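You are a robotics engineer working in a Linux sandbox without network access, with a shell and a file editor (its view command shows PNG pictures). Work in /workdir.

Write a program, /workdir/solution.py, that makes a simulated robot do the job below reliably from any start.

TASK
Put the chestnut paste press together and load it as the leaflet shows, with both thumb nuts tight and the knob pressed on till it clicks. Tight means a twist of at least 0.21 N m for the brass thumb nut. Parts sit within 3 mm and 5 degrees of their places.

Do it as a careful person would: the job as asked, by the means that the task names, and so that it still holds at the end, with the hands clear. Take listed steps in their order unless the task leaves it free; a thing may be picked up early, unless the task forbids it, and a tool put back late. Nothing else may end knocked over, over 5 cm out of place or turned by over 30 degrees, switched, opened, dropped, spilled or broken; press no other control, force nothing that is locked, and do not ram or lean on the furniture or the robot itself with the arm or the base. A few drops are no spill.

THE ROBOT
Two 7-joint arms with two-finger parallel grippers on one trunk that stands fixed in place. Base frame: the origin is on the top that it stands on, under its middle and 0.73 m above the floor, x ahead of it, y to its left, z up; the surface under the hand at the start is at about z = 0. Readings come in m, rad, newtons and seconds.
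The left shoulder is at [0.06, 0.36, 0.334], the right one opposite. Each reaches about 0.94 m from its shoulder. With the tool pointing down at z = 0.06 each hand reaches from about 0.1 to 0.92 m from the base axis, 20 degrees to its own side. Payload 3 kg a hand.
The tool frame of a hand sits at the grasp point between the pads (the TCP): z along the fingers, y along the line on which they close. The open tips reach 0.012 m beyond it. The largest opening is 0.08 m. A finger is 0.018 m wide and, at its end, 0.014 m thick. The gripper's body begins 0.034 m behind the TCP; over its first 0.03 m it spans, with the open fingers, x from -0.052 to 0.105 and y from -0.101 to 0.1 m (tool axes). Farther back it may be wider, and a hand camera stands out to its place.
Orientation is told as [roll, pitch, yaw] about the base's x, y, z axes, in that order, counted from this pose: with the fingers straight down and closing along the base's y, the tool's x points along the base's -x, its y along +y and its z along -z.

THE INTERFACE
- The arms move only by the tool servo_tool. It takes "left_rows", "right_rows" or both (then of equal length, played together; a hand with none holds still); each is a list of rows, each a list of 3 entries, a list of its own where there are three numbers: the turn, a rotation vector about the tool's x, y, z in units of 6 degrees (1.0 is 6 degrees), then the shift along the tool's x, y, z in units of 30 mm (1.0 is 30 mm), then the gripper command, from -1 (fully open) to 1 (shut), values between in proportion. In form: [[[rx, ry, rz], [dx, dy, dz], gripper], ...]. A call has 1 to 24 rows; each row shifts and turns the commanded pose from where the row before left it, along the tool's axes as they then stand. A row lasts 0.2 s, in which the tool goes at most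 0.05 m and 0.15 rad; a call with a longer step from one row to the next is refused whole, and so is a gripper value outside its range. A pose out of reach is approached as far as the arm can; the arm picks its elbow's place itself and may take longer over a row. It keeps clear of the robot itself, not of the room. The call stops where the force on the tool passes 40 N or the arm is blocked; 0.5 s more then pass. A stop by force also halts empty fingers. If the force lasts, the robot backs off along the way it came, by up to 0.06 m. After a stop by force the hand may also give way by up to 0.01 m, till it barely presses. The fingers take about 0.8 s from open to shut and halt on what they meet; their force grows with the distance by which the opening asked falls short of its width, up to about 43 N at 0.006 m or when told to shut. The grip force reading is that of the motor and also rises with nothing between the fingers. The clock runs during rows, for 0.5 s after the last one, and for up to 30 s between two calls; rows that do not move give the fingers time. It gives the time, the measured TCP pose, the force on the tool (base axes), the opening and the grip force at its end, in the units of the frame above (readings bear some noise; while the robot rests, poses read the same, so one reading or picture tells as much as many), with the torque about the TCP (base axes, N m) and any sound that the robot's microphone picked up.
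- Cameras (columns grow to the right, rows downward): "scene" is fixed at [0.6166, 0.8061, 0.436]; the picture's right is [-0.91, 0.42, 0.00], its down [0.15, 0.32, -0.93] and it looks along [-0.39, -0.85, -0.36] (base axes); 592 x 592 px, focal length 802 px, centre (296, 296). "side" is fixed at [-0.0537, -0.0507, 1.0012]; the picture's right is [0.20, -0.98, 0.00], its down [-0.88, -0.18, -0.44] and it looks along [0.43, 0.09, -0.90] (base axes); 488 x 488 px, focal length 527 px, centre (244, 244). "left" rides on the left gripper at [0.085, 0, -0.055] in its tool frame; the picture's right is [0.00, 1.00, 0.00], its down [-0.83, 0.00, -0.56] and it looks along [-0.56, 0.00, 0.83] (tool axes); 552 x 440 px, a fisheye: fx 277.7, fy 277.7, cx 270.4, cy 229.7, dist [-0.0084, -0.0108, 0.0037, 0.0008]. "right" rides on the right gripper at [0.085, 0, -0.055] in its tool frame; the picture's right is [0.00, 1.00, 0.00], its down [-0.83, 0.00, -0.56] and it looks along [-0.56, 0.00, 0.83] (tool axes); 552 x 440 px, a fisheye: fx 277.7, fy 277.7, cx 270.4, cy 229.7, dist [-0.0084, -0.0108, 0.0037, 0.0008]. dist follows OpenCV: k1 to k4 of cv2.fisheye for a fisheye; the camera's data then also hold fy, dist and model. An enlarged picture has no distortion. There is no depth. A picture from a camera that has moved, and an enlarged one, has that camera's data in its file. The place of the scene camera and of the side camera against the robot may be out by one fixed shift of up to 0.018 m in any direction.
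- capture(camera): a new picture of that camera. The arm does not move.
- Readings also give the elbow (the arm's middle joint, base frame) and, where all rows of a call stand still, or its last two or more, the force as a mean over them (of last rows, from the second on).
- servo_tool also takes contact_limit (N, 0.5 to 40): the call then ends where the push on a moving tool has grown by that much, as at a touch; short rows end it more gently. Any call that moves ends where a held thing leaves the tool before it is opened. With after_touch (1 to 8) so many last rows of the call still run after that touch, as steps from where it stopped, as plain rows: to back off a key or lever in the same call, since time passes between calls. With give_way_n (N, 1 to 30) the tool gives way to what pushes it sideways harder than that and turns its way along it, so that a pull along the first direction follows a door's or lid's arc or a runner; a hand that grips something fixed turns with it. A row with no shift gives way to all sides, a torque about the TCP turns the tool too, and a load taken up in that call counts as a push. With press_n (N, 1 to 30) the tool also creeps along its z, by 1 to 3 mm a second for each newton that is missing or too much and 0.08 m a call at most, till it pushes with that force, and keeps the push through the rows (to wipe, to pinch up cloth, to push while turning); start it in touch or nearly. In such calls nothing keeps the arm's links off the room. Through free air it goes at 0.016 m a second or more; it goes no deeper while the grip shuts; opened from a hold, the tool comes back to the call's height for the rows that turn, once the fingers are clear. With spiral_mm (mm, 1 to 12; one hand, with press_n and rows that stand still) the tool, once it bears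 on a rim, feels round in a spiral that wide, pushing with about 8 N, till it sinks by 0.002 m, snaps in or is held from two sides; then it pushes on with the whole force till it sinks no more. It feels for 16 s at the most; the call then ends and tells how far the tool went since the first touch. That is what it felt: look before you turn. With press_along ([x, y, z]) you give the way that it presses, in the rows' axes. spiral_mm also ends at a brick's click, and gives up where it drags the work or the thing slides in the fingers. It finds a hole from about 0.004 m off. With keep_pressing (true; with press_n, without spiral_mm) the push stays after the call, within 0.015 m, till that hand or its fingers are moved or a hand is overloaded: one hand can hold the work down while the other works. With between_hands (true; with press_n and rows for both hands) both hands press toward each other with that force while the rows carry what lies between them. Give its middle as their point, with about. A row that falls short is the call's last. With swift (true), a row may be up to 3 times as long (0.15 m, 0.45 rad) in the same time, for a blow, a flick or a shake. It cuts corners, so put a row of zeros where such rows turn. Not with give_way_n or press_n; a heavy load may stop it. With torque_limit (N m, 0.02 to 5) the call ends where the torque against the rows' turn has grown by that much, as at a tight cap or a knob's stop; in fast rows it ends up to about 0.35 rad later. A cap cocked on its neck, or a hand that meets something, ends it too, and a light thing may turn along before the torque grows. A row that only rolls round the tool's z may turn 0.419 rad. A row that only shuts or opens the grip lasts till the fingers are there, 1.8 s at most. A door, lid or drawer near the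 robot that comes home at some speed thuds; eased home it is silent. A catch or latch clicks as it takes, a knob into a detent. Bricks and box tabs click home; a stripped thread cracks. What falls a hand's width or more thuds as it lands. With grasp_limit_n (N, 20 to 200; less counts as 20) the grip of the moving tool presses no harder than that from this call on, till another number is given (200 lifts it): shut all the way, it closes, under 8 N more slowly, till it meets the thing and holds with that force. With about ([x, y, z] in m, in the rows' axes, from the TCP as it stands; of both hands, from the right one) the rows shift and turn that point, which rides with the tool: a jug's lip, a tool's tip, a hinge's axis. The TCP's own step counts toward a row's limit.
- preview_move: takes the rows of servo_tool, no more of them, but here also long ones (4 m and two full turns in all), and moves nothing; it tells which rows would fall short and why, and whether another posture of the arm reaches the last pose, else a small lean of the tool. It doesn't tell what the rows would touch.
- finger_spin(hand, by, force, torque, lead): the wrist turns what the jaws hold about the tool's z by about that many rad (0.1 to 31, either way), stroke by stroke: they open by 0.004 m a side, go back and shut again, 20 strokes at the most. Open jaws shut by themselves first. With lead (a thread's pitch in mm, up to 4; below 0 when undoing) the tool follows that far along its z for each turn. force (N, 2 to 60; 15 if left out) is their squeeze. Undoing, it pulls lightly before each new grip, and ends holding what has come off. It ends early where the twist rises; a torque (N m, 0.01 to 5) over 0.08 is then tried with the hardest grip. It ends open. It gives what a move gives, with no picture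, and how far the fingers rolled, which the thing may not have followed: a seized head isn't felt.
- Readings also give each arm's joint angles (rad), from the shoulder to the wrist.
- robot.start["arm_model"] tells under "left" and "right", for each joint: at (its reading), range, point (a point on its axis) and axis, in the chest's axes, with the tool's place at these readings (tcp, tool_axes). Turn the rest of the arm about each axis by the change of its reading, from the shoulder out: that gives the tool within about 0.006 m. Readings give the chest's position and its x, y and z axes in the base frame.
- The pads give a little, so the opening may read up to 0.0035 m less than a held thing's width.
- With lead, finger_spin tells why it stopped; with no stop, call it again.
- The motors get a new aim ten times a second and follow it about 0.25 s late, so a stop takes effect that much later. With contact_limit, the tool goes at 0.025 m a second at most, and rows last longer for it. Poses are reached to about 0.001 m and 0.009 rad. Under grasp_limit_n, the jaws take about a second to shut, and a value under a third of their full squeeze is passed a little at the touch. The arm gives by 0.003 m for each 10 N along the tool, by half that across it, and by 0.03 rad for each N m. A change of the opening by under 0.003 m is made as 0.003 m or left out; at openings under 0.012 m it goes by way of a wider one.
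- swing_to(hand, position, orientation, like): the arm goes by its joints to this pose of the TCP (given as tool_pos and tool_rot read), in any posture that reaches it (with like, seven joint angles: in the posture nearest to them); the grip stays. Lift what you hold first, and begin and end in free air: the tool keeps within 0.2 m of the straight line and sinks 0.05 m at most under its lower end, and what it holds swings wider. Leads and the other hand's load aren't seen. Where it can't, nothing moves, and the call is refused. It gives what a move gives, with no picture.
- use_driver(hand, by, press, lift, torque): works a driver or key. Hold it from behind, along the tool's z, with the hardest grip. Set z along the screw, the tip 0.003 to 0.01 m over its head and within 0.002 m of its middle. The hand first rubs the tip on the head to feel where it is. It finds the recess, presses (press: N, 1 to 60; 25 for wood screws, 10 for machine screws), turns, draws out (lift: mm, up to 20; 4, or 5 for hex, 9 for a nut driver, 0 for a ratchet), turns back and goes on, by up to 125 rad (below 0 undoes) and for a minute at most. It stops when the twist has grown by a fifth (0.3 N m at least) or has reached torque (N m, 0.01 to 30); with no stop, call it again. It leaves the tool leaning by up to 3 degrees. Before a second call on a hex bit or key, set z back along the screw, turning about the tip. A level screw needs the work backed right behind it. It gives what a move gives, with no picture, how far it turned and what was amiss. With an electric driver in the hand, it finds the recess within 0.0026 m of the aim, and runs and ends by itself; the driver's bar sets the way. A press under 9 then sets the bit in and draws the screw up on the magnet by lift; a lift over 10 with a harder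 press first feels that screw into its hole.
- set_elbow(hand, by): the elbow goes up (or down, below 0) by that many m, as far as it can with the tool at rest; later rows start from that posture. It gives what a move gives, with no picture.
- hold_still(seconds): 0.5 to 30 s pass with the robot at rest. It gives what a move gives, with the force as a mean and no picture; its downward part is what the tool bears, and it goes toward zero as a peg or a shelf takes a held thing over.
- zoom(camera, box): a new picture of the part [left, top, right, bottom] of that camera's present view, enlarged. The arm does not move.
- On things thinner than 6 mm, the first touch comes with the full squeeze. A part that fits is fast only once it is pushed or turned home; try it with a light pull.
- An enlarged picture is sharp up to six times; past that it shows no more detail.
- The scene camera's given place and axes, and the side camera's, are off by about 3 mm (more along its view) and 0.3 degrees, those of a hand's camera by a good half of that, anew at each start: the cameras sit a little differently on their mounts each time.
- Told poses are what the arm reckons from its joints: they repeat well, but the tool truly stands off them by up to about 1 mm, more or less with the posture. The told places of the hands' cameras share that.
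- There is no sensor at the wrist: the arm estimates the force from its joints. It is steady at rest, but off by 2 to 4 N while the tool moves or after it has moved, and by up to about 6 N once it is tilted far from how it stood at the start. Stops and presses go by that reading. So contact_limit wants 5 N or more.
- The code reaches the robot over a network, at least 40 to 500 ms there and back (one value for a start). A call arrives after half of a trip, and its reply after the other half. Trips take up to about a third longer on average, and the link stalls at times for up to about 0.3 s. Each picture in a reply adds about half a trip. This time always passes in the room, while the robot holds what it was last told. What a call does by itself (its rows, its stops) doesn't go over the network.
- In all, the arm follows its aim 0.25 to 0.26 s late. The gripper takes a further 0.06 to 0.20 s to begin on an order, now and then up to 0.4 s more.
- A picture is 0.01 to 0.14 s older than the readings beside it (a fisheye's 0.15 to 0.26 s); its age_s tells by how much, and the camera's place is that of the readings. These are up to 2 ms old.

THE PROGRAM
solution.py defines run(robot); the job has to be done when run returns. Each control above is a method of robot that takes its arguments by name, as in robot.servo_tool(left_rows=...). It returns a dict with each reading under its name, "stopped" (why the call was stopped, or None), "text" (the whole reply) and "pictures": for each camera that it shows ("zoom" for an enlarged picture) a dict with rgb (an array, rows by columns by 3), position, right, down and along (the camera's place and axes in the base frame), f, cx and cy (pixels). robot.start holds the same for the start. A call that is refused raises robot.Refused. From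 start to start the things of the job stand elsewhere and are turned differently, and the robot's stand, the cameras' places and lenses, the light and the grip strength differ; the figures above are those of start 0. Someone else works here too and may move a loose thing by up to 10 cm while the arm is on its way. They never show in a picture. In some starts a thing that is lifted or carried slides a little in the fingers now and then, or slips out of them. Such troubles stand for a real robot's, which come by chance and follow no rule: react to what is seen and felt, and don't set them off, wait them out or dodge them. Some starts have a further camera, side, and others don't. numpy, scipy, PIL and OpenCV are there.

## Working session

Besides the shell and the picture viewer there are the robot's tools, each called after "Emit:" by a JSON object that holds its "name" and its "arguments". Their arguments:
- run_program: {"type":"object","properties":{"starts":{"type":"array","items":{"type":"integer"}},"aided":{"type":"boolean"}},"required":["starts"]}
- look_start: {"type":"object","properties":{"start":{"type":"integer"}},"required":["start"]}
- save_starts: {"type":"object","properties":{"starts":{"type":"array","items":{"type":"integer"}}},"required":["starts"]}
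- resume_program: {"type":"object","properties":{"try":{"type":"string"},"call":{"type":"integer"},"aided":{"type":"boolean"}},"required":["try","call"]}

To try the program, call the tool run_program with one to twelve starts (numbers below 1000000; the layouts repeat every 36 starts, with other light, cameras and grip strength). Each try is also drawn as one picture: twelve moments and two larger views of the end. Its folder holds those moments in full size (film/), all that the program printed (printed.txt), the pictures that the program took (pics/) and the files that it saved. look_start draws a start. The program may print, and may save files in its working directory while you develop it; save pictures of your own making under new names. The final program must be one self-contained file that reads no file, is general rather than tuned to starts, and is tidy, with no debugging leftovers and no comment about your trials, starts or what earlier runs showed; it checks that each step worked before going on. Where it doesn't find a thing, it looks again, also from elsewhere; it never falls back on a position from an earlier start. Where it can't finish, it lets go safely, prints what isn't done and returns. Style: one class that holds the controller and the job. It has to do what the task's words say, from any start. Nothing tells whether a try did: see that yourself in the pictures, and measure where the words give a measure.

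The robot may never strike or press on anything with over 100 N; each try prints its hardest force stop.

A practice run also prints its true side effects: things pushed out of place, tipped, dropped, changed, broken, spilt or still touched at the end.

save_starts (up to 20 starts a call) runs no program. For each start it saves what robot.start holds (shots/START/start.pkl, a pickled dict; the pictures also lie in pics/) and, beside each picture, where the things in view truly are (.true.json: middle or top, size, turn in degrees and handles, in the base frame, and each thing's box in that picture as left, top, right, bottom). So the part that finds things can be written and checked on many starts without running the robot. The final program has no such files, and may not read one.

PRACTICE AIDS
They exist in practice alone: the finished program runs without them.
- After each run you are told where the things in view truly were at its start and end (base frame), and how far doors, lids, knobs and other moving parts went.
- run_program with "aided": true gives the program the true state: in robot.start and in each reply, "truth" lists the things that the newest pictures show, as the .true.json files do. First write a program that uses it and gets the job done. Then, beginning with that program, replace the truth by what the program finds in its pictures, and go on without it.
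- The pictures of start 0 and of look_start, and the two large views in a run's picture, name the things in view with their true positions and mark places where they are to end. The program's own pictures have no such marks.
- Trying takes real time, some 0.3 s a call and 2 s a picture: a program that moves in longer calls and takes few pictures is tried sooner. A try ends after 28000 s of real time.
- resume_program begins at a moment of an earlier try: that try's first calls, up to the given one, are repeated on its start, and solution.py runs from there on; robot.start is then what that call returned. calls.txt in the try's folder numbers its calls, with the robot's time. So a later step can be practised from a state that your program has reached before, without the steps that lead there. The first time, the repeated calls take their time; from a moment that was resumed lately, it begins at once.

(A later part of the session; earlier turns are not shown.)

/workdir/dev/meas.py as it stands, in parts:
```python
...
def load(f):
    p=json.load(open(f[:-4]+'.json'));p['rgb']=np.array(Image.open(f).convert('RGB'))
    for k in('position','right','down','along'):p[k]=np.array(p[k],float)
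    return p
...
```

Emit:
{"name": "run_program", "arguments": {"starts": [0], "aided": true}}

```text
start 0: the program ran to its end; ended at 1165 s after 510 calls; force stops 1, the hardest at 40 N; side effects: none; picture: runs/024_start0/film.png
truly, at the start (base frame, m): press base middle [0.181, 0.006, 0.089], turned 140.0 degrees; catch cup middle [0.152, -0.158, 0.01], turned -56.0 degrees; barrel shelf middle [0.269, 0.281, 0.019], turned -13.0 degrees; perforated die middle [0.302, 0.167, 0.015], turned 177.0 degrees; red seal ring middle [0.314, -0.142, 0.004], turned -94.0 degrees; clear barrel middle [0.398, 0.026, 0.025], turned 164.0 degrees; chestnut paste roll middle [0.417, 0.106, 0.018], turned 11.0 degrees; piston middle [0.206, -0.3, 0.043], turned 98.0 degrees; long sleeve middle [0.446, 0.323, 0.053], turned -121.0 degrees; long sleeve middle [0.418, 0.275, 0.053], turned -121.0 degrees; top bar middle [0.289, 0.365, 0.02], turned -13.0 degrees; guide bush middle [0.433, -0.175, 0.009], turned 98.0 degrees; brass thumb nut middle [0.38, -0.273, 0.007], turned 87.0 degrees; brass thumb nut middle [0.425, -0.343, 0.007], turned -160.0 degrees; round knob middle [0.461, -0.23, 0.013], turned -99.0 degrees; press leaflet middle [0.595, 0.109, 0.133], turned -88.0 degrees
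truly, at the end (base frame, m): press base middle [0.181, 0.006, 0.089], turned 140.0 degrees; catch cup middle [0.182, 0.006, 0.028], turned -145.0 degrees; barrel shelf middle [0.181, 0.006, 0.066], turned 140.0 degrees; perforated die middle [0.181, 0.007, 0.077], turned -114.0 degrees; red seal ring middle [0.181, 0.006, 0.082], turned -115.0 degrees; clear barrel middle [0.181, 0.008, 0.11], turned 174.0 degrees; chestnut paste roll middle [0.18, 0.009, 0.109], turned -64.0 degrees; piston middle [0.206, -0.3, 0.043], turned 98.0 degrees; long sleeve middle [0.446, 0.323, 0.053], turned -121.0 degrees; long sleeve middle [0.418, 0.275, 0.053], turned -121.0 degrees; top bar middle [0.289, 0.365, 0.02], turned -13.0 degrees; guide bush middle [0.433, -0.175, 0.009], turned 98.0 degrees; brass thumb nut middle [0.38, -0.273, 0.007], turned 87.0 degrees; brass thumb nut middle [0.425, -0.343, 0.007], turned -160.0 degrees; round knob middle [0.461, -0.23, 0.013], turned -99.0 degrees; teacup lid middle [0.206, 0.795, 0.015], turned -90.0 degrees
8.4 141.2 366.6]  w=80.0 F [-0.7 -0.7  1.5]   
#472 1049s   . l survey [278.9 141.1 366.6]  w=80.0 F [-0.7 -0.8  1.4]   
#475 1077s   . l grip<survey [278.8 141.1 366.6]  w=80.0 F [-0.6 -0.8  1.3]   
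#476 1081s   . l swing<survey [305.6 643.3 366.1]  w=80.0 F [-0.9 -1.1 -0.6]   
#477 1082s   . l survey [305.8 643.  366.1]  w=80.0 F [-1.  -1.  -0.7]   
#480 1086s   . l swing<survey [500.2 329.1 366.5]  w=80.0 F [-0.5 -1.  -0.1]   
#481 1087s   . l survey [500.2 329.2 366.4]  w=80.0 F [-0.6 -1.1 -0.1]   
#484 1091s   . l swing<survey [431.3  30.8 366.6]  w=80.0 F [-0.9 -1.   0.5]   
#485 1092s   . l survey [431.5  31.1 366.6]  w=80.0 F [-0.9 -1.   0.5]   
#488 1097s   . l swing<use [555.8 568.8 362.3]  w=80.0 F [-2.4 -0.5  0.6]   
#489 1101s   . l swing<use [ 89.3 767.4 301.4]  w=80.0 F [-1.1 -1.8  0.7]   
#490 1102s   . r grip<survey [  89.  -767.2  301.2]  w=80.0 F [-1.4 -1.3 -0.4]   
#491 1105s   . r swing<survey [ 303.6 -601.7  367.5]  w=80.0 F [-2.  -1.2  0.2]   
#492 1106s   . r survey [ 303.5 -601.9  367.5]  w=80.0 F [-1.7 -1.5  0.2]   
#495 1110s   . r swing<survey [ 498.2 -328.6  367.3]  w=80.0 F [-1.6 -0.7  0.5]   
#496 1111s   . r survey [ 498.1 -329.2  367.3]  w=80.0 F [-1.9 -0.7  0.5]   
#499 1115s   . r swing<survey [429.5 -29.9 366.7]  w=80.0 F [-1.1 -1.2  0.8]   
#500 1116s   . r survey [429.7 -30.3 366.9]  w=80.0 F [-1.1 -1.   1. ]   
#502 1116s SURVEY cpu 81 base [180.9   6.8] 140 bar(289,366,15):0.72 paste(285,-749,4):0.33 bush(434,-175,-2):0.91 nut(426,-344,-1):0.81 nut(381,-273,-2):0.79 knob(462,-231,-1):0.75 piston(207,-299,-1):0.70 sleeve(446,324,12):0.69 sleeve(417,275,12):0.69
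#502 1116s ===== paste
#502 1116s PLAN paste cost 2.8 right tilt 0 pick 1.6 put 1.2  cpu 0
#503 1149s   . r grip<take [429.7 -30.3 366.8]  w=49.0 F [-1.2 -1.1  0.8]   
#504 1152s   . r swing<take [ 555.4 -570.9  362.2]  w=49.0 F [-2.3 -0.6 -1.1]   
#505 1154s   . r swing<take [ 284.9 -748.7  304.7]  w=49.0 F [-2.4 -1.5 -0.1]   
#506 1156s   . r go_down<take [ 285.  -749.   100.3]  w=49.0 F [-2.  -1.9  0.6]   
#507 1158s   . r go_down<take [ 288.6 -749.6   91.3]  w=49.0 F [-0.6  6.3 35.4]   
paste: the arm fell short of its aim
#508 1160s   . r grip<free_hand [ 288.5 -749.7   91.6]  w=57.0 F [-0.3  6.6 36.1]   
#509 1163s   . r rise<free_hand [ 295.4 -746.1  262.9]  w=57.0 F [-1.5  0.  -1.8]   
Not done: paste, piston, sleeve, sleeve, bar, bush, nut, nut, knob
#510 1165s   . r swing<use [  88.6 -767.9  301.7]  w=57.0 F [-3.4 -0.4  0.3]   
#510 1165s END cpu 387
```

```bash
cd /workdir && grep -v '   \. ' runs/024_start0/printed.txt | cut -c1-260 | head -120
```

```text
#35 50s SURVEY cpu 34 base [180.9   7.1] 140 shelf(269,282,15):0.72 bar(289,366,15):0.71 ring(315,-142,-2):0.94 die(302,168,-0):0.81 paste(418,106,-2):0.81 bush(435,-175,-2):0.91 nut(426,-344,-1):0.84 nut(381,-273,-2):0.84 knob(462,-231,-1):0.74 piston(207,-30
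#35 50s ===== cup
#35 50s PLAN cup cost 5.3 left tilt 0 pick 0.7 put 4.0  cpu 1
#43 101s PART cup moved [0. 0. 0.] like -0.00 ERR cup [50.7 53.8 -1.4] lean 0.0/0
cup: the cup is not where it was
#75 150s SURVEY cpu 37 base [180.8   7. ] 140 shelf(269,282,15):0.72 bar(289,366,15):0.72 ring(315,-142,-2):0.93 die(302,168,-0):0.80 paste(418,106,-2):0.80 bush(435,-175,-2):0.91 nut(427,-344,-2):0.85 nut(382,-273,-2):0.84 knob(462,-231,-2):0.75 piston(207,-3
#75 150s ===== cup
#75 150s PLAN cup cost 5.4 left tilt 0 pick 0.8 put 4.0  cpu 0
#83 201s PART cup moved [-3.  -0.1 -0.7] like 0.68 ERR cup [-0.2 -0.3 -1.9] lean 0.0/0
#90 216s LOAD cup change [-0.9  0.   2.1] [0.  0.2 0. ] sup 0.59 ERR cup [-0.7  0.1 -2. ] lean 0.3/0 | prior cup [0.3 0.1 0.1] lean 0.2/0
#90 216s PRESS 8 moved [-0.3 -0.9 -1.7] 0.0 sup 0.73 ERR base [-0.4 -0.1 -1.7] lean 0.1/0 dyaw 0.2 REL [-0.2  0.2  0.3]
#93 221s LOAD cup change [0.1 0.  0. ] [-0.   0.1 -0. ] sup 0.54 ERR cup [-0.5  0.2 -2.1] lean 0.1/0 | prior cup [-0.6  0.1 -2.1] lean 0.1/0
#93 221s PRESS 3 moved [0.7 0.2 0.4] 0.0 sup 0.64 ERR base [-0.1 -0.2 -1.3] lean 0.1/0 dyaw 0.2 REL [-0.5  0.4  0.8]
#102 236s SEAT cup True sup 0.26 z 15.9 lean 0.3 ERR cup [-0.1 -0.5  0.5] lean 0.0/0
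#103 239s ===== shelf
#103 239s PLAN shelf cost 6.7 right tilt 0 pick 0.7 put 5.3  cpu 0
#112 263s PART shelf moved [ 1.1 -0.7 -1. ] like 0.75 ERR shelf [-0.8  0.8 -1.3] lean 0.1/0 dyaw -0.5
#119 279s LOAD shelf change [0.1 1.  1. ] [-0.1  0.2 -0. ] sup 0.81 ERR shelf [ 0.1 -0.4 -1.4] lean 0.1/0 dyaw -0.0 | prior shelf [-0.  -1.4 -0.4] lean 0.2/0 dyaw -0.0
#119 279s PRESS 8 moved [ 3.2 -2.9 -2.3] -0.0 sup 0.47 ERR base [ 4.2 -0.5 -2.3] lean 0.2/0 dyaw 0.1 REL [-4.1  0.1 -0.9]
#122 283s LOAD shelf change [-0.3  0.1  0.1] [ 0.1  0.2 -0.1] sup 0.80 ERR shelf [-0.2  0.1 -0.8] lean 0.3/0 dyaw -0.5 | prior shelf [ 0.  -0.  -0.6] lean 0.2/0 dyaw -0.5
#122 283s PRESS 3 moved [-3.4  3.1  0.9] 0.1 sup 0.64 ERR base [-0.5  0.  -1.4] lean 0.2/0 dyaw 0.2 REL [ 0.3  0.1 -0.6]
#132 304s SEAT shelf True sup 0.75 z 60.9 lean 0.2 ERR shelf [-0.4 -0.2  0. ] lean 0.0/0 dyaw 0.4
#133 308s ===== die
#133 308s PLAN die cost 3.2 right tilt 0 pick 0.7 put 2.5  cpu 1
#139 319s PART die moved [-0.1  0.1 -1.3] like 0.65 ERR die [-0.6 -0.3 -1.6] lean 0.0/0
#146 333s LOAD die change [-0.2  0.   1.5] [ 0.  -0.2 -0. ] sup 0.71 ERR die [-0.2 -0.2 -1.7] lean 0.2/0 | prior die [ 0.1 -0.2 -0.2] lean 0.2/0
#146 333s PRESS 8 moved [ 0.6 -0.4 -2.2] 0.4 sup 0.81 ERR shelf [ 0.3 -0.4 -1.8] lean 0.1/0 dyaw 0.8 REL [-0.4  0.3 -0.1]
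#149 337s LOAD die change [ 0.  -0.1  0. ] [ 0. -0.  0.] sup 0.72 ERR die [-0.5 -0.4 -1.6] lean 0.2/0 | prior die [-0.5 -0.4 -1.5] lean 0.2/0
#149 337s PRESS 3 moved [0.2 0.  1.3] -0.5 sup 0.77 ERR shelf [ 0.2 -0.5 -0.9] lean 0.1/0 dyaw 0.5 REL [-0.7  0.   0.7]
#158 352s SEAT die True sup 0.42 z 60.8 lean 0.1 ERR die [ 0.4  0.4 -0. ] lean 0.0/0
#159 356s ===== ring
#159 356s PLAN ring cost 5.1 left tilt 0 pick 0.7 put 3.8  cpu 2
#169 386s PART ring moved [-0.7  0.2  1.4] like 0.82 ERR ring [ 0.1 -0.  -1.1] lean 0.0/0
#176 400s LOAD ring change [-0.8 -0.5  0.7] [-0.1  0.1  0. ] sup 0.73 ERR ring [ 0.1  0.3 -1.3] lean 0.3/1 | prior ring [ 0.9  0.9 -0.6] lean 0.3/1
#176 400s PRESS 8 moved [-0.6  0.3 -1.3] 0.1 sup 0.79 ERR die [-0.2  0.1 -1.2] lean 0.1/0 REL [0.3 0.2 0. ]
#179 405s LOAD ring change [ 0.2 -0.1 -0.1] [-0.1 -0.1  0. ] sup 0.75 ERR ring [ 0.2 -0.1 -1. ] lean 0.2/0 | prior ring [ 0.  -0.  -1.1] lean 0.1/0
#179 405s PRESS 3 moved [-0.2 -0.2 -0.3] -0.1 sup 0.77 ERR die [-0.5 -0.  -1.6] lean 0.1/0 REL [ 0.7 -0.1 -0.5]
#188 419s SEAT ring True sup 0.64 z 77.3 lean 0.4 ERR ring [ 0.8 -0.2 -0.5] lean 0.0/0
#189 422s ===== barrel
#189 422s PLAN barrel cost 2.9 left tilt 0 pick 0.7 put 2.1  cpu 1
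#195 435s PART barrel moved [ 0.6 -1.4 -1.7] like 0.55 ERR barrel [-0.2 -0.4 -2.3] lean 0.2/0
#202 449s LOAD barrel change [-0.4 -0.2  1.5] [-0.2  0.1 -0. ] sup 0.39 ERR barrel [-0.5  0.5 -1.7] lean 0.2/0 | prior barrel [-0.2  0.6 -0.2] lean 0.3/0
#202 449s PRESS 8 moved [ 0.7  0.2 -1.2] 0.1 sup 0.80 ERR die [-0.1  0.5 -1.3] lean 0.2/0 REL [-0.4 -0.   0.4]
#205 454s LOAD barrel change [ 0.2  0.1 -0.3] [0.2 0.1 0. ] sup 0.44 ERR barrel [-0.7 -0.2 -1.8] lean 0.1/1 | prior barrel [-0.9 -0.2 -2.1] lean 0.2/1
#205 454s PRESS 3 moved [-0.5  0.3  0.1] -0.1 sup 0.75 ERR die [-0.2  0.1 -1.1] lean 0.1/0 REL [-0.5 -0.3  0.8]
#214 469s SEAT barrel True sup 0.33 z 82.6 lean 0.8 ERR barrel [-0.9 -0.6  0. ] lean 0.0/0
#215 472s ===== paste
#215 472s PLAN paste cost 2.2 left tilt 0 pick 0.8 put 1.3  cpu 1
#220 481s PART paste moved [-0.8 -0.5  0.5] like 0.60 ERR paste [ 0.  -0.1 -1.8] lean 1.0/0
paste: stopped in row 1 (left hand): the held thing left the tool; the commanded pose is now the measured one
#253 532s SURVEY cpu 26 base [180.9   6.7] 140 bar(289,366,15):0.72 paste(418,106,-3):0.81 bush(434,-175,-2):0.91 nut(427,-344,-1):0.85 nut(381,-273,-2):0.84 knob(462,-231,-1):0.76 piston(207,-300,-1):0.71 sleeve(417,276,12):0.71 sleeve(446,324,12):0.70
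#253 532s ===== paste
#253 532s PLAN paste cost 1.9 right tilt 0 pick 0.7 put 1.2  cpu 1
#258 567s PART paste moved [-0.5 -0.2  1.3] like 0.66 ERR paste [-0.2 -0.4 -2. ] lean 0.7/0
paste: stopped in row 1 (right hand): the held thing left the tool; the commanded pose is now the measured one
#291 616s SURVEY cpu 29 base [180.9   6.7] 140 bar(289,366,15):0.72 paste(418,106,-2):0.80 bush(435,-175,-2):0.91 nut(382,-273,-2):0.85 nut(426,-344,-1):0.84 knob(462,-231,-1):0.76 piston(207,-300,-1):0.71 sleeve(446,324,11):0.72 sleeve(417,275,12):0.71
#291 616s ===== paste
#291 616s PLAN paste cost 2.2 left tilt 0 pick 0.8 put 1.3  cpu 1
#296 654s PART paste moved [ 0.7  0.  -1.3] like 0.52 ERR paste [-1.7 -0.4 -3.8] lean 0.5/0
#303 667s LOAD paste change [-0.2  0.   1.6] [-0.  -0.3 -0. ] sup 0.59 ERR paste [-0.6 -0.5 -1.9] lean 0.5/0 | prior paste [-0.3 -0.5 -0.3] lean 0.8/0
#303 667s PRESS 8 moved [ 0.2 -0.5 -1.4] 0.1 sup 0.66 ERR barrel [-1.3 -0.2 -1.2] lean 0.3/0 REL [ 0.7 -0.3  0.7]
#306 672s LOAD paste change [ 0.4  0.1 -0.2] [ 0.  -0.1 -0. ] sup 0.44 ERR paste [-0.3 -0.5 -1.3] lean 0.1/0 | prior paste [-0.6 -0.5 -1.5] lean 0.1/0
#306 672s PRESS 3 moved [-0.3  0.6  0.4] -0.1 sup 0.56 ERR barrel [-1.4 -0.2 -1. ] lean 0.2/0 REL [ 1.1 -0.3  0.3]
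#316 689s SEAT paste None sup 0.16 z 83.8 lean 0.3 ERR paste [-2.  -0.1  0.7] lean 0.3/0
paste: the paste is not in its place
#374 799s SURVEY cpu 81 base [180.9   6.8] 140 bar(289,366,15):0.72 paste(287,-812,-1):0.42 bush(434,-175,-2):0.90 nut(426,-344,-2):0.82 nut(381,-273,-2):0.79 knob(462,-231,-1):0.76 piston(207,-299,-1):0.71 sleeve(417,275,11):0.69 sleeve(446,324,11):0.68
#374 799s ===== paste
#374 799s PLAN paste cost 2.8 right tilt 0 pick 1.0 put 1.2  cpu 0
#381 848s PART paste moved [0. 0. 0.] like 0.05 ERR paste [ 735.1 -377.2 -103.9] lean 0.0/0
paste: the paste is not where it was
#439 963s SURVEY cpu 82 base [180.9   6.8] 140 bar(289,366,15):0.72 paste(287,-750,-4):0.36 bush(435,-175,-2):0.90 nut(426,-344,-2):0.81 nut(381,-273,-2):0.80 knob(462,-231,-1):0.76 piston(207,-299,-1):0.70 sleeve(446,324,11):0.69 sleeve(417,275,12):0.68
#439 963s ===== paste
#439 963s PLAN paste cost 2.3 right tilt 0 pick 1.1 put 1.2  cpu 0
paste: stopped in row 2 (right hand): the force on the tool passed its limit at 40 N (the readings are from after the stop); the commanded pose is now the measured one
#502 1116s SURVEY cpu 81 base [180.9   6.8] 140 bar(289,366,15):0.72 paste(285,-749,4):0.33 bush(434,-175,-2):0.91 nut(426,-344,-1):0.81 nut(381,-273,-2):0.79 knob(462,-231,-1):0.75 piston(207,-299,-1):0.70 sleeve(446,324,12):0.69 sleeve(417,275,12):0.69
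#502 1116s ===== paste
#502 1116s PLAN paste cost 2.8 right tilt 0 pick 1.6 put 1.2  cpu 0
paste: the arm fell short of its aim
Not done: paste, piston, sleeve, sleeve, bar, bush, nut, nut, knob
#510 1165s END cpu 387
```

View /workdir/runs/024_start0/film.png

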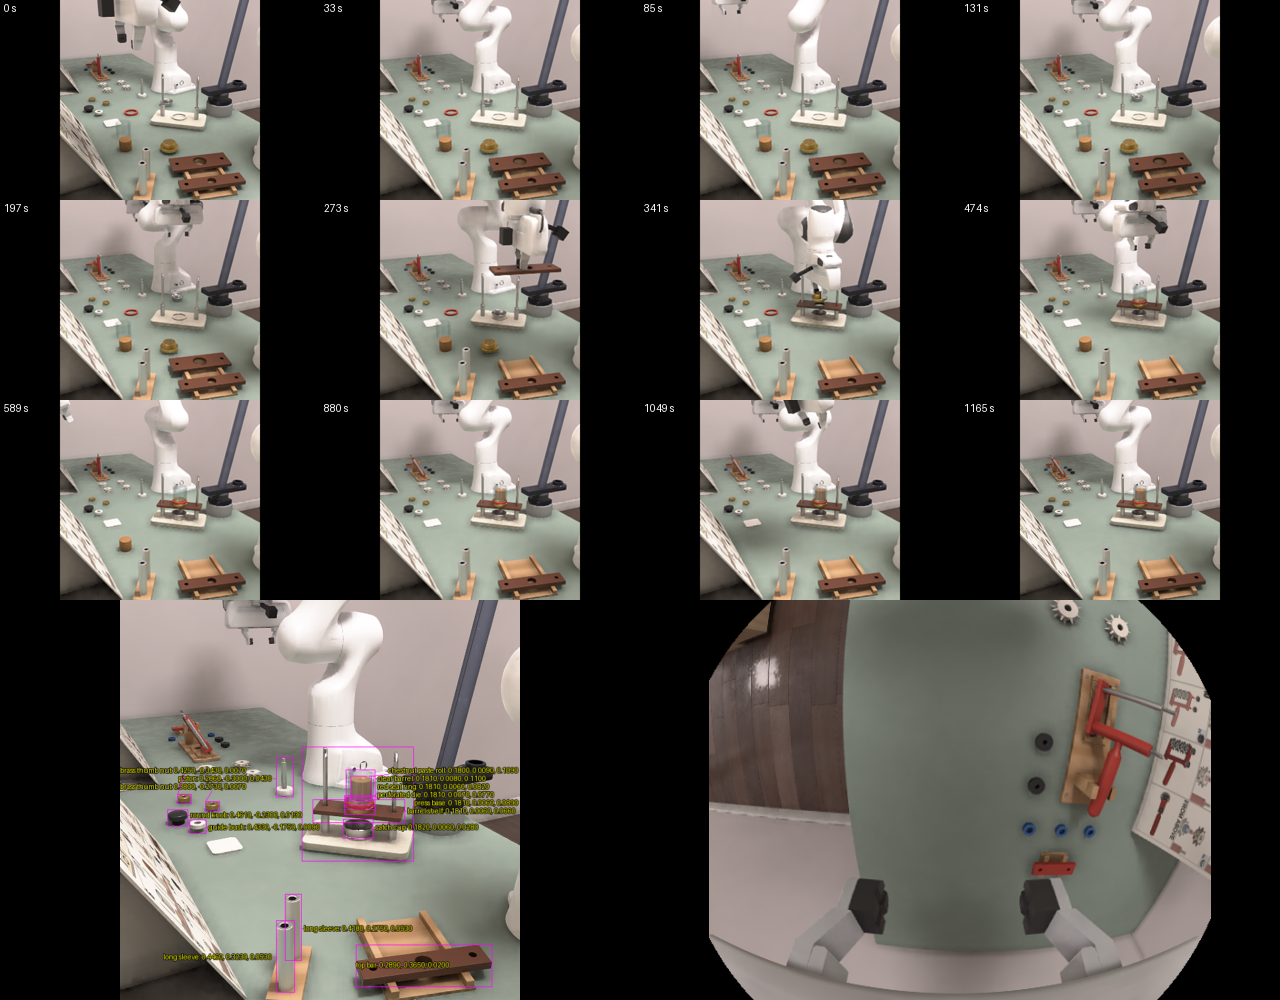

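```bash
cd /workdir && awk '/^#215 /,/^paste: stopped/' runs/024_start0/printed.txt | cut -c1-200 | head -30; echo; awk '/^#291 .*=====/,/^paste: the/' runs/024_start0/printed.txt | cut -c1-200; ls runs/024_start0/pics | wc -l; ls runs/024_start0/pics | head -80 | tr '\n' ' '
```

```text
#215 472s   . l rise [180.7   7.3 276.8]  w=57.3 F [-1.4 -1.1 -0.1]   
#215 472s ===== paste
#215 472s PLAN paste cost 2.2 left tilt 0 pick 0.8 put 1.3  cpu 1
#216 474s   . l grip<take [180.7   7.  276.9]  w=48.3 F [-1.6 -0.7 -0.1]   
#217 477s   . l swing<take [418.6 105.8 305. ]  w=48.3 F [-2.6 -0.8 -0.3]   
#218 479s   . l go_down<take [418.8 106.1  94.9]  w=48.3 F [-2.1 -0.4 -0.3]   
#219 481s   . l go_down<take [418.2 106.7  69.5]  w=48.3 F [-1.6 -1.7  0. ]   
#220 481s PART paste moved [-0.8 -0.5  0.5] like 0.60 ERR paste [ 0.  -0.1 -1.8] lean 1.0/0
#221 484s   . l take [416.8 106.1  52.1]  w=48.3 F [-1.3 -0.2  0.2]   
#222 486s   . l take [416.4 106.4  37.5]  w=48.3 F [-2.  -1.3  1.3]   
#223 488s   . l grip<take [416.4 106.5  37.6]  w=33.1 F [-2.  -1.3  1.5]  STOP  the held thing left the tool; the commanded pose is now the 
paste: stopped in row 1 (left hand): the held thing left the tool; the commanded pose is now the measured one

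#291 616s ===== paste
#291 616s PLAN paste cost 2.2 left tilt 0 pick 0.8 put 1.3  cpu 1
#292 648s   . l grip<take [278.8 141.  366.8]  w=49.0 F [-2.4 -1.  -0.1]   
#293 650s   . l swing<take [418.6 105.7 305.1]  w=49.0 F [-3.3 -0.6 -0.1]   
#294 652s   . l go_down<take [419.  106.7  94. ]  w=49.0 F [-1.8 -0.9 -1. ]   
#295 654s   . l go_down<take [418.5 106.1  70.2]  w=49.0 F [-1.7 -0.4  0.8]   
#296 654s PART paste moved [ 0.7  0.  -1.3] like 0.52 ERR paste [-1.7 -0.4 -3.8] lean 0.5/0
#297 657s   . l take [418.  105.5  51.2]  w=49.0 F [-1.4 -0.9 -0.8]   
#298 659s   . l take [418.9 106.4  37.1]  w=49.0 F [-1.5 -0.2  0.3]   
#299 660s   . l grip<take [418.8 106.4  37.1]  w=32.6 F [-1.5 -0.3  0.5]   
#300 664s   . l rise<take [418.7 105.1 305.4] u=268.3 w=32.3 F [-1.2 -0.3 -1.9]   
#301 666s   . l swing<insert [180.2   6.5 304.7] u=267.6 w=32.3 F [-2.1 -2.2 -0.3]   
#302 667s   . l insert [180.9   6.3 304.6] u=267.5 w=32.3 F [-2.1 -1.1 -0.1]   
#303 667s LOAD paste change [-0.2  0.   1.6] [-0.  -0.3 -0. ] sup 0.59 ERR paste [-0.6 -0.5 -1.9] lean 0.5/0 | prior paste [-0.3 -0.5 -0.3] lean 0.8/0
#303 667s PRESS 8 moved [ 0.2 -0.5 -1.4] 0.1 sup 0.66 ERR barrel [-1.3 -0.2 -1.2] lean 0.3/0 REL [ 0.7 -0.3  0.7]
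#304 670s   . l go_down<look_over_seat [181.    5.9 239.5] u=200.8 w=32.3 F [-1.4 -0.2 -0.7]   
#305 672s   . l go_down<look_over_seat [180.8   6.3 216. ] u=177.3 w=32.3 F [-1.6  1.5 -0.9]   
#306 672s LOAD paste change [ 0.4  0.1 -0.2] [ 0.  -0.1 -0. ] sup 0.44 ERR paste [-0.3 -0.5 -1.3] lean 0.1/0 | prior paste [-0.6 -0.5 -1.5] lean 0.1/0
#306 672s PRESS 3 moved [-0.3  0.6  0.4] -0.1 sup 0.56 ERR barrel [-1.4 -0.2 -1. ] lean 0.2/0 REL [ 1.1 -0.3  0.3]
#307 675s   . l pass_gate<insert [180.9   5.1 185.3] u=146.8 w=32.3 F [-2.8  0.8 -1.1]   
#308 676s   . l pass_gate<insert [181.3   5.1 179. ] u=140.4 w=32.3 F [-1.5 -1.  -0.6]   
#309 678s   . l pass_gate<insert [181.8   5.8 176.9] u=138.4 w=32.3 F [-1.2 -0.7 -0.8]   
#310 679s   . l pass_gate<insert [181.3   4.9 175.3] u=136.8 w=32.3 F [-2.2 -1.1 -1.3]   
#311 681s   . l lower_to<pass_gate [181.2   4.7 167.4] u=128.9 w=32.3 F [-2.6 -0.3  0.5]   
#312 683s   . l lower_to<slide_home [180.9   5.  154.7] u=116.2 w=32.3 F [-1.6 -1.9 -1.6]   
#313 685s   . l lower_to<slide_home [181.1   4.7 149.9] u=111.4 w=32.3 F [-1.7 -1.   0.4]   
#314 686s   . l grip<let_go [181.1   4.6 149.9]  w=44.5 F [-1.7 -1.   0.7]   
#315 689s   . l let_go [180.9   5.4 175.5]  w=44.5 F [-1.7  1.4 -0.5]   
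#316 689s SEAT paste None sup 0.16 z 83.8 lean 0.3 ERR paste [-2.  -0.1  0.7] lean 0.3/0
paste: the paste is not in its place
308
000_left.json 000_left.png 000_right.json 000_right.png 000_scene.json 000_scene.png 000_side.json 000_side.png 011_zoom.json 011_zoom.png 012_left.json 012_left.png 013_zoom.json 013_zoom.png 018_left.json 018_left.png 019_zoom.json 019_zoom.png 022_left.json 022_left.png 024_zoom.json 024_zoom.png 032_zoom.json 032_zoom.png 033_right.json 033_right.png 034_zoom.json 034_zoom.png 038_right.json 038_right.png 039_zoom.json 039_zoom.png 042_right.json 042_right.png 043_zoom.json 043_zoom.png 055_zoom.json 055_zoom.png 065_left.json 065_left.png 066_zoom.json 066_zoom.png 070_left.json 070_left.png 071_zoom.json 071_zoom.png 074_left.json 074_left.png 075_zoom.json 075_zoom.png 083_right.json 083_right.png 084_zoom.json 084_zoom.png 088_right.json 088_right.png 089_zoom.json 089_zoom.png 092_right.json 092_right.png 093_zoom.json 093_zoom.png 103_zoom.json 103_zoom.png 111_zoom.json 111_zoom.png 115_zoom.json 115_zoom.png 125_zoom.json 125_zoom.png 137_zoom.json 137_zoom.png 145_zoom.json 145_zoom.png 148_zoom.json 148_zoom.png 160_zoom.json 160_zoom.png 167_zoom.json 167_zoom.png 
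```

```bash
cd /workdir && awk '/^#75 .*=====/,/^#133 /' runs/024_start0/printed.txt | grep '   \. ' | cut -c1-170; sed -n 215,230p runs/024_start0/calls.txt | cut -c1-250
```

```text
#76 185s   . r swing<use [ 333.3 -641.8  359. ]  w=80.0 F [-2.2  0.5  0.1]   
#77 188s   . r swing<use [   7.4 -765.   301.6]  w=80.0 F [-1.6  1.   0.1]   
#78 189s   . l grip<take [ 88.7 767.4 301.3]  w=65.9 F [-0.5  0.7 -0.3]   
#79 193s   . l swing<take [452.3 359.6 359.5]  w=65.9 F [-1.9  1.  -0.4]   
#80 197s   . l swing<take [  88.4 -187.8  290.1]  w=65.9 F [-0.7  0.1  0. ]   
#81 199s   . l go_down<take [  88.2 -188.    79.7]  w=65.9 F [-2.6  0.3  0.3]   
#82 201s   . l go_down<take [  89.1 -186.9   56.8]  w=65.9 F [-1.9  0.7  0.3]   
#84 204s   . l take [  85.5 -186.6   37.8]  w=65.9 F [-1.9 -0.6  0.7]   
#85 206s   . l take [  85.7 -187.7   22.6]  w=65.9 F [-2.   0.1 -0.6]   
#86 208s   . l grip<take [  85.8 -187.5   22.2]  w=52.5 F [-2.   0.3 -0.2]   
#87 211s   . l rise<take [  85.1 -187.6  290.4] u=268.2 w=52.5 F [-1.8 -1.5 -1.9]   
#88 215s   . l swing<insert [180.9   6.9 289.8] u=267.6 w=52.5 F [-3.3 -0.4 -0.6]   
#89 216s   . l insert [180.9   6.8 289.7] u=267.5 w=52.5 F [-2.9 -0.7 -1.1]   
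#91 219s   . l go_down<look_over_seat [180.6   5.8 124.9] u=100.6 w=52.5 F [-2.1 -0.4  0.7]   
#92 221s   . l go_down<look_over_seat [181.7   6.  101.9] u=77.6 w=52.5 F [-2.3 -2.2 -0.7]   
#94 224s   . l pass_gate<insert [181.5   6.   59.4] u=35.1 w=52.5 F [-2.4 -0.5 -0.2]   
#95 226s   . l pass_gate<insert [181.2   6.1  53.6] u=29.3 w=52.5 F [-1.7  0.9 -0.2]   
#96 227s   . l pass_gate<insert [181.1   6.2  50.5] u=26.2 w=52.5 F [-2.3 -1.2 -0.7]   
#97 228s   . l pass_gate<insert [181.5   6.   50.3] u=26.0 w=52.5 F [-1.  -0.4 -0.5]   
#98 230s   . l lower_to<pass_gate [181.9   6.8  42.1] u=17.8 w=52.5 F [-1.7  0.8  0.4]   
#99 232s   . l lower_to<slide_home [181.9   6.7  42.2] u=17.9 w=52.5 F [-1.7  0.8  0.4]   
#100 233s   . l grip<let_go [182.    6.7  41.6]  w=62.4 F [-2.2 -1.1  1. ]   
#101 236s   . l let_go [181.7   6.3  67.6]  w=62.4 F [-2.4 -0.2 -1.4]   
#103 239s   . l rise [182.1   5.3 276.7]  w=62.4 F [-2.  -0.5 -0.6]   
#104 244s   . l swing<use [421.2 513.1 358.8]  w=62.4 F [-1.8 -0.8  0.1]   
#105 246s   . l swing<use [201.7 725.5 358.9]  w=62.4 F [-2.7 -1.8 -0.8]   
#106 250s   . l swing<use [-325.2  496.3  301.5]  w=62.4 F [-1.1 -1.2 -0.4]   
#107 252s   . r grip<take [   7.3 -765.   301.6]  w=24.0 F [-2.   0.4  0.3]   
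#108 256s   . r swing<take [ 452.4 -360.2  359.5]  w=24.0 F [-1.2  0.4 -0.3]   
#109 259s   . r swing<take [263.4 261.1 282. ]  w=24.0 F [-1.8 -0.5  0.3]   
#110 261s   . r go_down<take [263.6 260.8  83.1]  w=24.0 F [-0.5 -1.2 -0.6]   
#111 263s   . r go_down<take [263.8 260.7  60.1]  w=24.0 F [-1.   1.3  0.4]   
#113 266s   . r take [264.5 260.7  40. ]  w=24.0 F [-0.4  0.7  0.4]   
#114 268s   . r take [264.2 259.6  28.8]  w=24.0 F [-2.  -0.1 -0.7]   
#115 269s   . r grip<take [264.2 259.6  28.8]  w=8.5 F [-2.   0.2 -0.7]   
#116 272s   . r rise<take [264.5 257.7 281.3] u=267.4 w=8.5 F [-1.   1.  -1.3]   
#117 277s   . r swing<insert [195.2  22.8 281.1] u=267.4 w=8.5 F [-1.  -0.1 -2.2]   
#118 279s   . r insert [195.3  23.  281.2] u=267.5 w=8.5 F [-1.3 -0.3 -2.2]   
#120 281s   . r go_down<look_over_seat [231.7  60.2 237.2] u=222.3 w=8.5 F [-1.8 -0.4 -1.2]   
#121 283s   . r go_down<look_over_seat [231.8  60.7 213.3] u=198.4 w=8.5 F [-3.5  0.6 -1.8]   
#123 287s   . r pass_gate<insert [195.6  23.9 205. ] u=190.1 w=8.5 F [-1.1 -0.9 -2.1]   
#124 288s   . r pass_gate<insert [196.1  23.2 198.7] u=183.8 w=8.5 F [-0.3 -1.1 -1.4]   
#125 290s   . r pass_gate<insert [195.2  23.3 195.7] u=180.6 w=8.5 F [-1.2 -0.4 -1.8]   
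#126 291s   . r pass_gate<insert [195.9  24.5 195.6] u=180.7 w=8.5 F [-1.5 -0.5 -0.8]   
#127 293s   . r lower_to<pass_gate [195.8  24.3 186.2] u=171.3 w=8.5 F [-1.1  0.  -0.2]   
#128 299s   . r lower_to<slide_home [196.3  23.7  81. ] u=66.1 w=8.5 F [-1.2 -0.6 -1.6]   
#129 301s   . r lower_to<slide_home [196.   24.1  76.3] u=61.4 w=8.5 F [-0.7  0.2 -0.7]   
#130 302s   . r grip<let_go [196.   24.   76.3]  w=19.5 F [-0.6  0.2  0.1]   
#131 304s   . r let_go [196.1  23.9  97.8]  w=19.5 F [-2.3  0.4 -1.2]   
#133 308s   . r rise [195.8  23.4 276.8]  w=19.5 F [-1.4 -0.6 -1.7]   
215 472.2 s servo_tool
216 474.4 s servo_tool
217 476.7 s swing_to
218 479.2 s servo_tool
219 481.4 s servo_tool
220 481.8 s zoom
221 483.9 s servo_tool
222 486.0 s servo_tool
223 488.1 s servo_tool
224 489.4 s servo_tool
225 492.6 s servo_tool
226 494.2 s servo_tool
227 497.0 s swing_to
228 498.1 s servo_tool
229 498.6 s capture
230 499.2 s zoom
```

```bash
cd /workdir && cat > dev/rep.py <<'EOF'
import pickle,glob,cv2,numpy as np
def replies(run,decode=True):
    f=open(glob.glob(f'/workdir/runs/{run}*')[0]+'/replies.pkl','rb');out=[]
    while True:
        try:name,kw,r=pickle.load(f)
        except EOFError:break
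        out.append((name,kw,r))
    return out
def dec(r):
    if isinstance(r,dict):
        r=dict(r);r['pictures']={k:{**p,'rgb':cv2.imdecode(p['rgb'],-1)} for k,p in r['pictures'].items()}
    return r
EOF
cd dev && python3 -c "
from rep import *
R=replies('024')
print(len(R))
for i in (222,223,224,261,299,300):
    n,k,r=R[i];print(i,n,str(k)[:200]);print({a:b for a,b in r.items() if a in('left_gripper_force','left_opening','right_gripper_force','right_opening','stopped','heard')});
print(R[223][2]['text'][:1500])
print([t for t in R[316][2]['truth'] if 'paste' in t['name']])
print([t for t in R[220][2]['truth'] if 'paste' in t['name']])
"; grep -n -i "paste" p1.py | head -20
```

```text
1:NAMES={'press base':'base','catch cup':'cup','barrel shelf':'shelf','perforated die':'die','red seal ring':'ring','clear barrel':'barrel','chestnut paste roll':'paste','piston':'piston','long sleeve':'sleeve','top bar':'bar','guide bush':'bush','brass thumb nut':'nut','round knob':'knob'}
113:        if st.kind=='paste':s.grip(h,33.5)Traceback (most recent call last):
  File "<string>", line 3, in <module>
    R=replies('024')
  File "/workdir/dev/rep.py", line 3, in replies
    f=open(glob.glob(f'/workdir/runs/{run}*')[0]+'/replies.pkl','rb');out=[]
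FileNotFoundError: [Errno 2] No such file or directory: '/workdir/runs/024_start0/replies.pkl'
```

```bash
cd /workdir && ls -la runs/024_start0 | head -20; du -sh runs; ls -la runs/022_start0 runs/023_start0 runs/008_start0| grep pkl; head -5 runs/024_start0/printed.txt | cut -c1-200; df -h /workdir | tail -1; sed -n 100,125p dev/p1.py
```

```text
total 1216
drwxr-xr-x  4 agent agent    4096 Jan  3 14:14 .
drwxr-xr-x 36 agent agent    4096 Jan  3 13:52 ..
-rw-r--r--  1 agent agent   10677 Jan  1  1970 calls.txt
drwxr-xr-x  2 agent agent    4096 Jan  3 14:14 film
-rw-r--r--  1 agent agent 1077824 Jan  1  1970 film.png
drwxr-xr-x  2 agent agent   12288 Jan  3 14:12 pics
-rw-r--r--  1 agent agent   37177 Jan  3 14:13 printed.txt
-rw-r--r--  1 agent agent   77931 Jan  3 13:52 solution.py
718M	runs
-rw-r--r--  1 agent agent 13552402 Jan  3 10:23 views.pkl
-rw-r--r--  1 agent agent 9214185 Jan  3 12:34 shots.pkl
-rw-r--r--  1 agent agent 239496 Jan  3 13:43 out.pkl
#1 1s   . l get_ready [448.7 275.1 400.1]  w=80.0 F [-2.6  0.  -0.9]   
#2 3s   . r get_ready [ 560.  -224.2  400.4]  w=80.0 F [-1.1 -0.7 -1.2]   
#3 5s   . r swing<use [ 555.1 -570.2  361.6]  w=80.0 F [-2.2  0.1 -0.2]   
#4 9s   . r swing<use [  88.6 -767.7  301.2]  w=80.0 F [-1.  -0.3  0.7]   
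#5 10s   . l grip<free_hand [448.7 275.1 400.1]  w=80.0 F [-2.4 -0.6  0.3]   
/dev/vda        252G  2.2G   79G   3% /
    def fetch(s,st):
        s.call('capture',camera='scene')
        part=next(t for t in s.truth if t.kind==st.kind and (t.pose[2,3]<30 and norm(t.pose[:2,3]-s.base().pose[:2,3])>40));B=s.base().pose;B[2,3]=0
        goal=B@frame((st.at,0,st.seat));t0=time.time();p=s.plan(part,st,goal);h=p.hand
        print('=====',st.kind,h,'tilt',round(p.tilt/DEG),'clear',p.pick.clear,p.put.clear,'strain',round(p.pick.strain,1),round(p.put.strain,1),'yaw rel',round((yaw_of(p.put.tool@frame(rotation=FINGERS_DOWN))-yaw_of(B))/DEG),'plan s',round(time.time()-t0,1))
        for o in SIDES:
            q=PARKED_BACK if min(norm(T[:2,3]-shoulder(o)[:2]) for T in(p.pick.tool,p.put.tool))<340 else PARKED
            if o!=h and abs(s.joints(o)-q).max()>.3:s.swing(o,q)
        s.grip(h,min(st.width+12,80));s.swing(h,p.pick.joints);form=SHAPES[st.kind]
        pts=lambda T:apply(T,np.vstack([circle(form.radius+4,0),circle(form.radius+4,form.height)]))
        s.glide(h,raised(p.pick.tool,form.height-st.tip+25));s.zoom(h,pts(part.pose),'pick '+st.kind)
        T=part.pose@p.grasp if form.slab else shifted(p.pick.tool,part.pose[:3,3]-(p.pick.tool@inverse(p.grasp))[:3,3])
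        s.glide(h,raised(T,6),10);s.glide(h,T,2,contact_limit=8)
        if st.kind=='paste':s.grip(h,33.5)
        else:s.grip(h,0,grasp_limit_n=20 if st.kind in('cup','barrel','ring') else 200)
        p.grasp=inverse(T@inverse(p.grasp))@s.pose(h);p.grasp[:3,3]-=p.grasp[:3,1]*(inverse(T)@s.pose(h))[1,3]
        s.lift(h,30,step=8);s.zoom(h,pts(s.pose(h)@inverse(p.grasp)),'held '+st.kind)
        print('   truth-held',np.round(part.pose[:3,3]-(s.pose(h)@inverse(p.grasp))[:3,3],1),part.raw['tilt'])
        s.glide(h,forward(h,p.pick.joints)[0]);s.swing(h,p.put.joints)
        over=raised(p.goal,st.entry-st.seat);top=max(st.entry,210 if st.kind=='bar' else 0)-st.entry
        s.glide(h,raised(over,top+25)@p.grasp,30);s.glide(h,raised(over,14)@p.grasp,5)
        s.zoom(h,np.vstack([pts(raised(over,14)),pts(raised(over,-form.height))]),'over '+st.kind)
        print('   truth-held',np.round(part.pose[:3,3]-(s.pose(h)@inverse(p.grasp))[:3,3],1),part.raw['tilt'])
        for dz in(8,4,1.5):s.glide(h,raised(over,dz)@p.grasp,3)
        p.part=part;p.pts=pts
        return p
```

```bash
cd /workdir && grep -l -i "paste" runs/0*/printed.txt | tr '\n' ' '; grep -i -A12 "===== paste" runs/016_start0/printed.txt | cut -c1-220 | head -40; cat runs/024_start0/pics/011_zoom.json | head -c 600; ls runs/024_start0/pics | grep -c true
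```

```text
runs/002_start0/printed.txt runs/006_start0/printed.txt runs/012_start0/printed.txt runs/016_start0/printed.txt runs/017_start0/printed.txt runs/018_start0/printed.txt runs/024_start0/printed.txt {"position": [0.3596, 0.5198, 0.4496], "right": [0.0018, 1.0, 0.0014], "down": [0.9776, -0.002, 0.2104], "along": [0.2104, 0.0009, -0.9776], "f": 354.7, "cx": 277.0, "cy": 104.0, "age_s": 0.178}0
```

```bash
cd /workdir && grep -i -B1 -A6 "paste" runs/006_start0/printed.txt | cut -c1-250 | head -50; echo ......; grep -i "paste" runs/018_start0/printed.txt | cut -c1-300 | head; cat dev/base.py | head -60
```

```text
[0. 0. 2.] (0, 0, 0) 10 -> [-0.2  0.2  0.4] [-1.502  2.597 -1.   ] [-1.0, 0.2, -0.2] 60.7
{'stopped': None, 'text': 'right hand would fall short: row 4, 5, 6 (row 4: joint 4 at its end (1 is at the shoulder); short by 0.031 m and 0.0 rad; no clear posture reaches the last pose from here; it does with the tool turned by [-0.244, 0.07, 0.0]
{'stopped': None, 'text': 'every row is in reach', 'every row is in reach': '', 'truth': [{'name': 'press base', 'centre': [0.181, 0.006, 0.089], 'size': [0.19, 0.11, 0.178], 'yaw': 140.0, 'tilt': 0, 'foot_top_z': [0.0, 0.178]}, {'name': 'catch cup',
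[0.27, -0.36, 0.16] 0 none
[0.27, -0.36, 0.16] 90 none
[0.2, -0.26, 0.2] 0 none
[0.2, -0.26, 0.2] 90 none
[0.08, -0.2, 0.2] 0 none
[0.08, -0.2, 0.2] 90 none
......
start [('paste', np.float64(90.2)), ('piston', np.float64(124.2)), ('knob', np.float64(201.2))]
free [('paste', np.float64(91.2)), ('piston', np.float64(126.2)), ('knob', np.float64(203.8))]
after [('paste', np.float64(91.2)), ('piston', np.float64(126.2)), ('knob', np.float64(216.8))]
after [('paste', np.float64(91.2)), ('piston', np.float64(126.2)), ('knob', np.float64(215.2))]
after [('paste', np.float64(91.2)), ('piston', np.float64(126.2)), ('knob', np.float64(214.2))]
after [('paste', np.float64(91.2)), ('piston', np.float64(126.2)), ('knob', np.float64(213.8))]
after [('paste', np.float64(91.2)), ('piston', np.float64(135.2)), ('knob', np.float64(211.2))]
end [('paste', np.float64(91.2)), ('piston', np.float64(126.2)), ('knob', np.float64(202.8))]
import numpy as np, cv2, os, pickle, time
from scipy.spatial.transform import Rotation as Rot
R0=np.diag([-1.,1.,-1.])
def rpy2R(r): return Rot.from_euler('xyz',r).as_matrix()@R0
def R2rpy(R): return Rot.from_matrix(R@R0).as_euler('xyz')
def Rz(a): return Rot.from_rotvec([0,0,a]).as_matrix()
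def Ry(a): return Rot.from_rotvec([0,a,0]).as_matrix()
def Rx(a): return Rot.from_rotvec([a,0,0]).as_matrix()
D=np.pi/180
def tool(yaw,tilt=0,roll=0): return Rz(yaw*D)@Ry(tilt*D)@Rx(roll*D)@R0
CAMP=np.array([0.085,0,-0.055])
def project(pic,P):
    P=np.atleast_2d(P)-np.array(pic['position'])
    x=P@np.array(pic['right']);y=P@np.array(pic['down']);z=P@np.array(pic['along'])
    if pic.get('model')=='fisheye':
        r=np.hypot(x,y)+1e-12;th=np.arctan2(r,z);k=pic['dist']
        td=th*(1+k[0]*th**2+k[1]*th**4+k[2]*th**6+k[3]*th**8)
        return np.c_[pic['f']*td*x/r+pic['cx'],pic['fy']*td*y/r+pic['cy']]
    return np.c_[pic['f']*x/z+pic['cx'],pic['f']*y/z+pic['cy']]
class X:
    def __init__(s,robot):
        s.robot=robot;s.r=robot.start;s.g={h:1-2*s.r[h+'_opening']/0.08 for h in('left','right')}
        s.truth={}
        s.cam={}
        s.upd(robot.start)
    def upd(s,r):
        if 'left_tool_pos' in r: s.r=r
        for t in r.get('truth',[]) or []:
            s.truth.setdefault(t['name'],[])
            s.truth[t['name']]=[u for u in s.truth[t['name']] if np.linalg.norm(np.array(u['centre'])-t['centre'])>0.02]+[t]
        for k,p in (r.get('pictures') or {}).items(): s.cam[k]=p
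        return r
    def pose(s,h): return np.array(s.r[h+'_tool_pos']),rpy2R(s.r[h+'_tool_rot'])
    def rows(s,h,p,R,step=0.04,ang=0.14,frm=None):
        p0,Ra=frm or s.pose(h)
        rv=Rot.from_matrix(Ra.T@R).as_rotvec()
        n=max(1,int(np.ceil(max(np.linalg.norm(p-p0)/step,np.linalg.norm(rv)/ang))))
        out=[];Rc=Ra
        for i in range(n):
            out.append([list(rv/n/(6*D)),list(Rc.T@(p-p0)/n/0.03),float(np.clip(s.g[h],-1,1))])
            Rc=Rc@Rot.from_rotvec(rv/n).as_matrix()
        return out
    def move(s,h,p,R=None,step=0.04,**kw):
        p=np.array(p,float)
        if R is None: R=s.pose(h)[1]
        rows=s.rows(h,p,R,step)
        for i in range(0,len(rows),24):
            r=s.upd(s.robot.servo_tool(**{h+'_rows':rows[i:i+24]},**kw))
            if r['stopped']: break
        q,Q=s.pose(h)
        print(h,'move',np.round(p,4),'err mm',np.round((q-p)*1000,1),'rot',np.round(Rot.from_matrix(Q@R.T).as_rotvec(),4),'F',r[h+'_contact_force'],r['stopped'],list(r.get('pictures',{})),'t',r['t'])
        return r
    def grip(s,h,w,**kw):
        s.g[h]=1-2*w/0.08
        r=s.upd(s.robot.servo_tool(**{h+'_rows':[[[0,0,0],[0,0,0],s.g[h]]]},**kw))
        print(h,'grip',w,r[h+'_opening'],r[h+'_gripper_force'],r[h+'_contact_force'],r['stopped'])
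        return r
    def nominal(s,h):
        p,R=s.pose(h);c=dict(s.robot.start['pictures'][h]) if h in s.robot.start.get('pictures',{}) else dict(f=277.7,fy=277.7,cx=270.4,cy=229.7,dist=[0,0,0,0],model='fisheye')
        a=34.2*D
```

```bash
cd /workdir && cat > solution.py <<'EOF'
import numpy as np
def run(robot):
    def go(dz,w,n=1,**kw):
        r=robot.servo_tool(left_rows=[[[0,0,0],[0,0,dz/30/n],1-w/40]]*n,**kw)
        print('  dz',dz,'ask',w,'w',r['left_opening'],'gf',r['left_gripper_force'],'z',r['left_tool_pos'][2],r['stopped'],r['t']);return r
    def look():
        r=robot.capture(camera='left');print('   ',[t for t in r['truth'] if 'paste' in t['name']])
    look()
    for w in (37,36,35.2,34.5,33.5,32):
        print('==',w)
        go(0,w,grasp_limit_n=200);go(0,w,3);go(-20,w,4);look();robot.hold_still(seconds=10);look();go(20,w,4);go(0,46);look()
EOF
```

```text
(no output)
```

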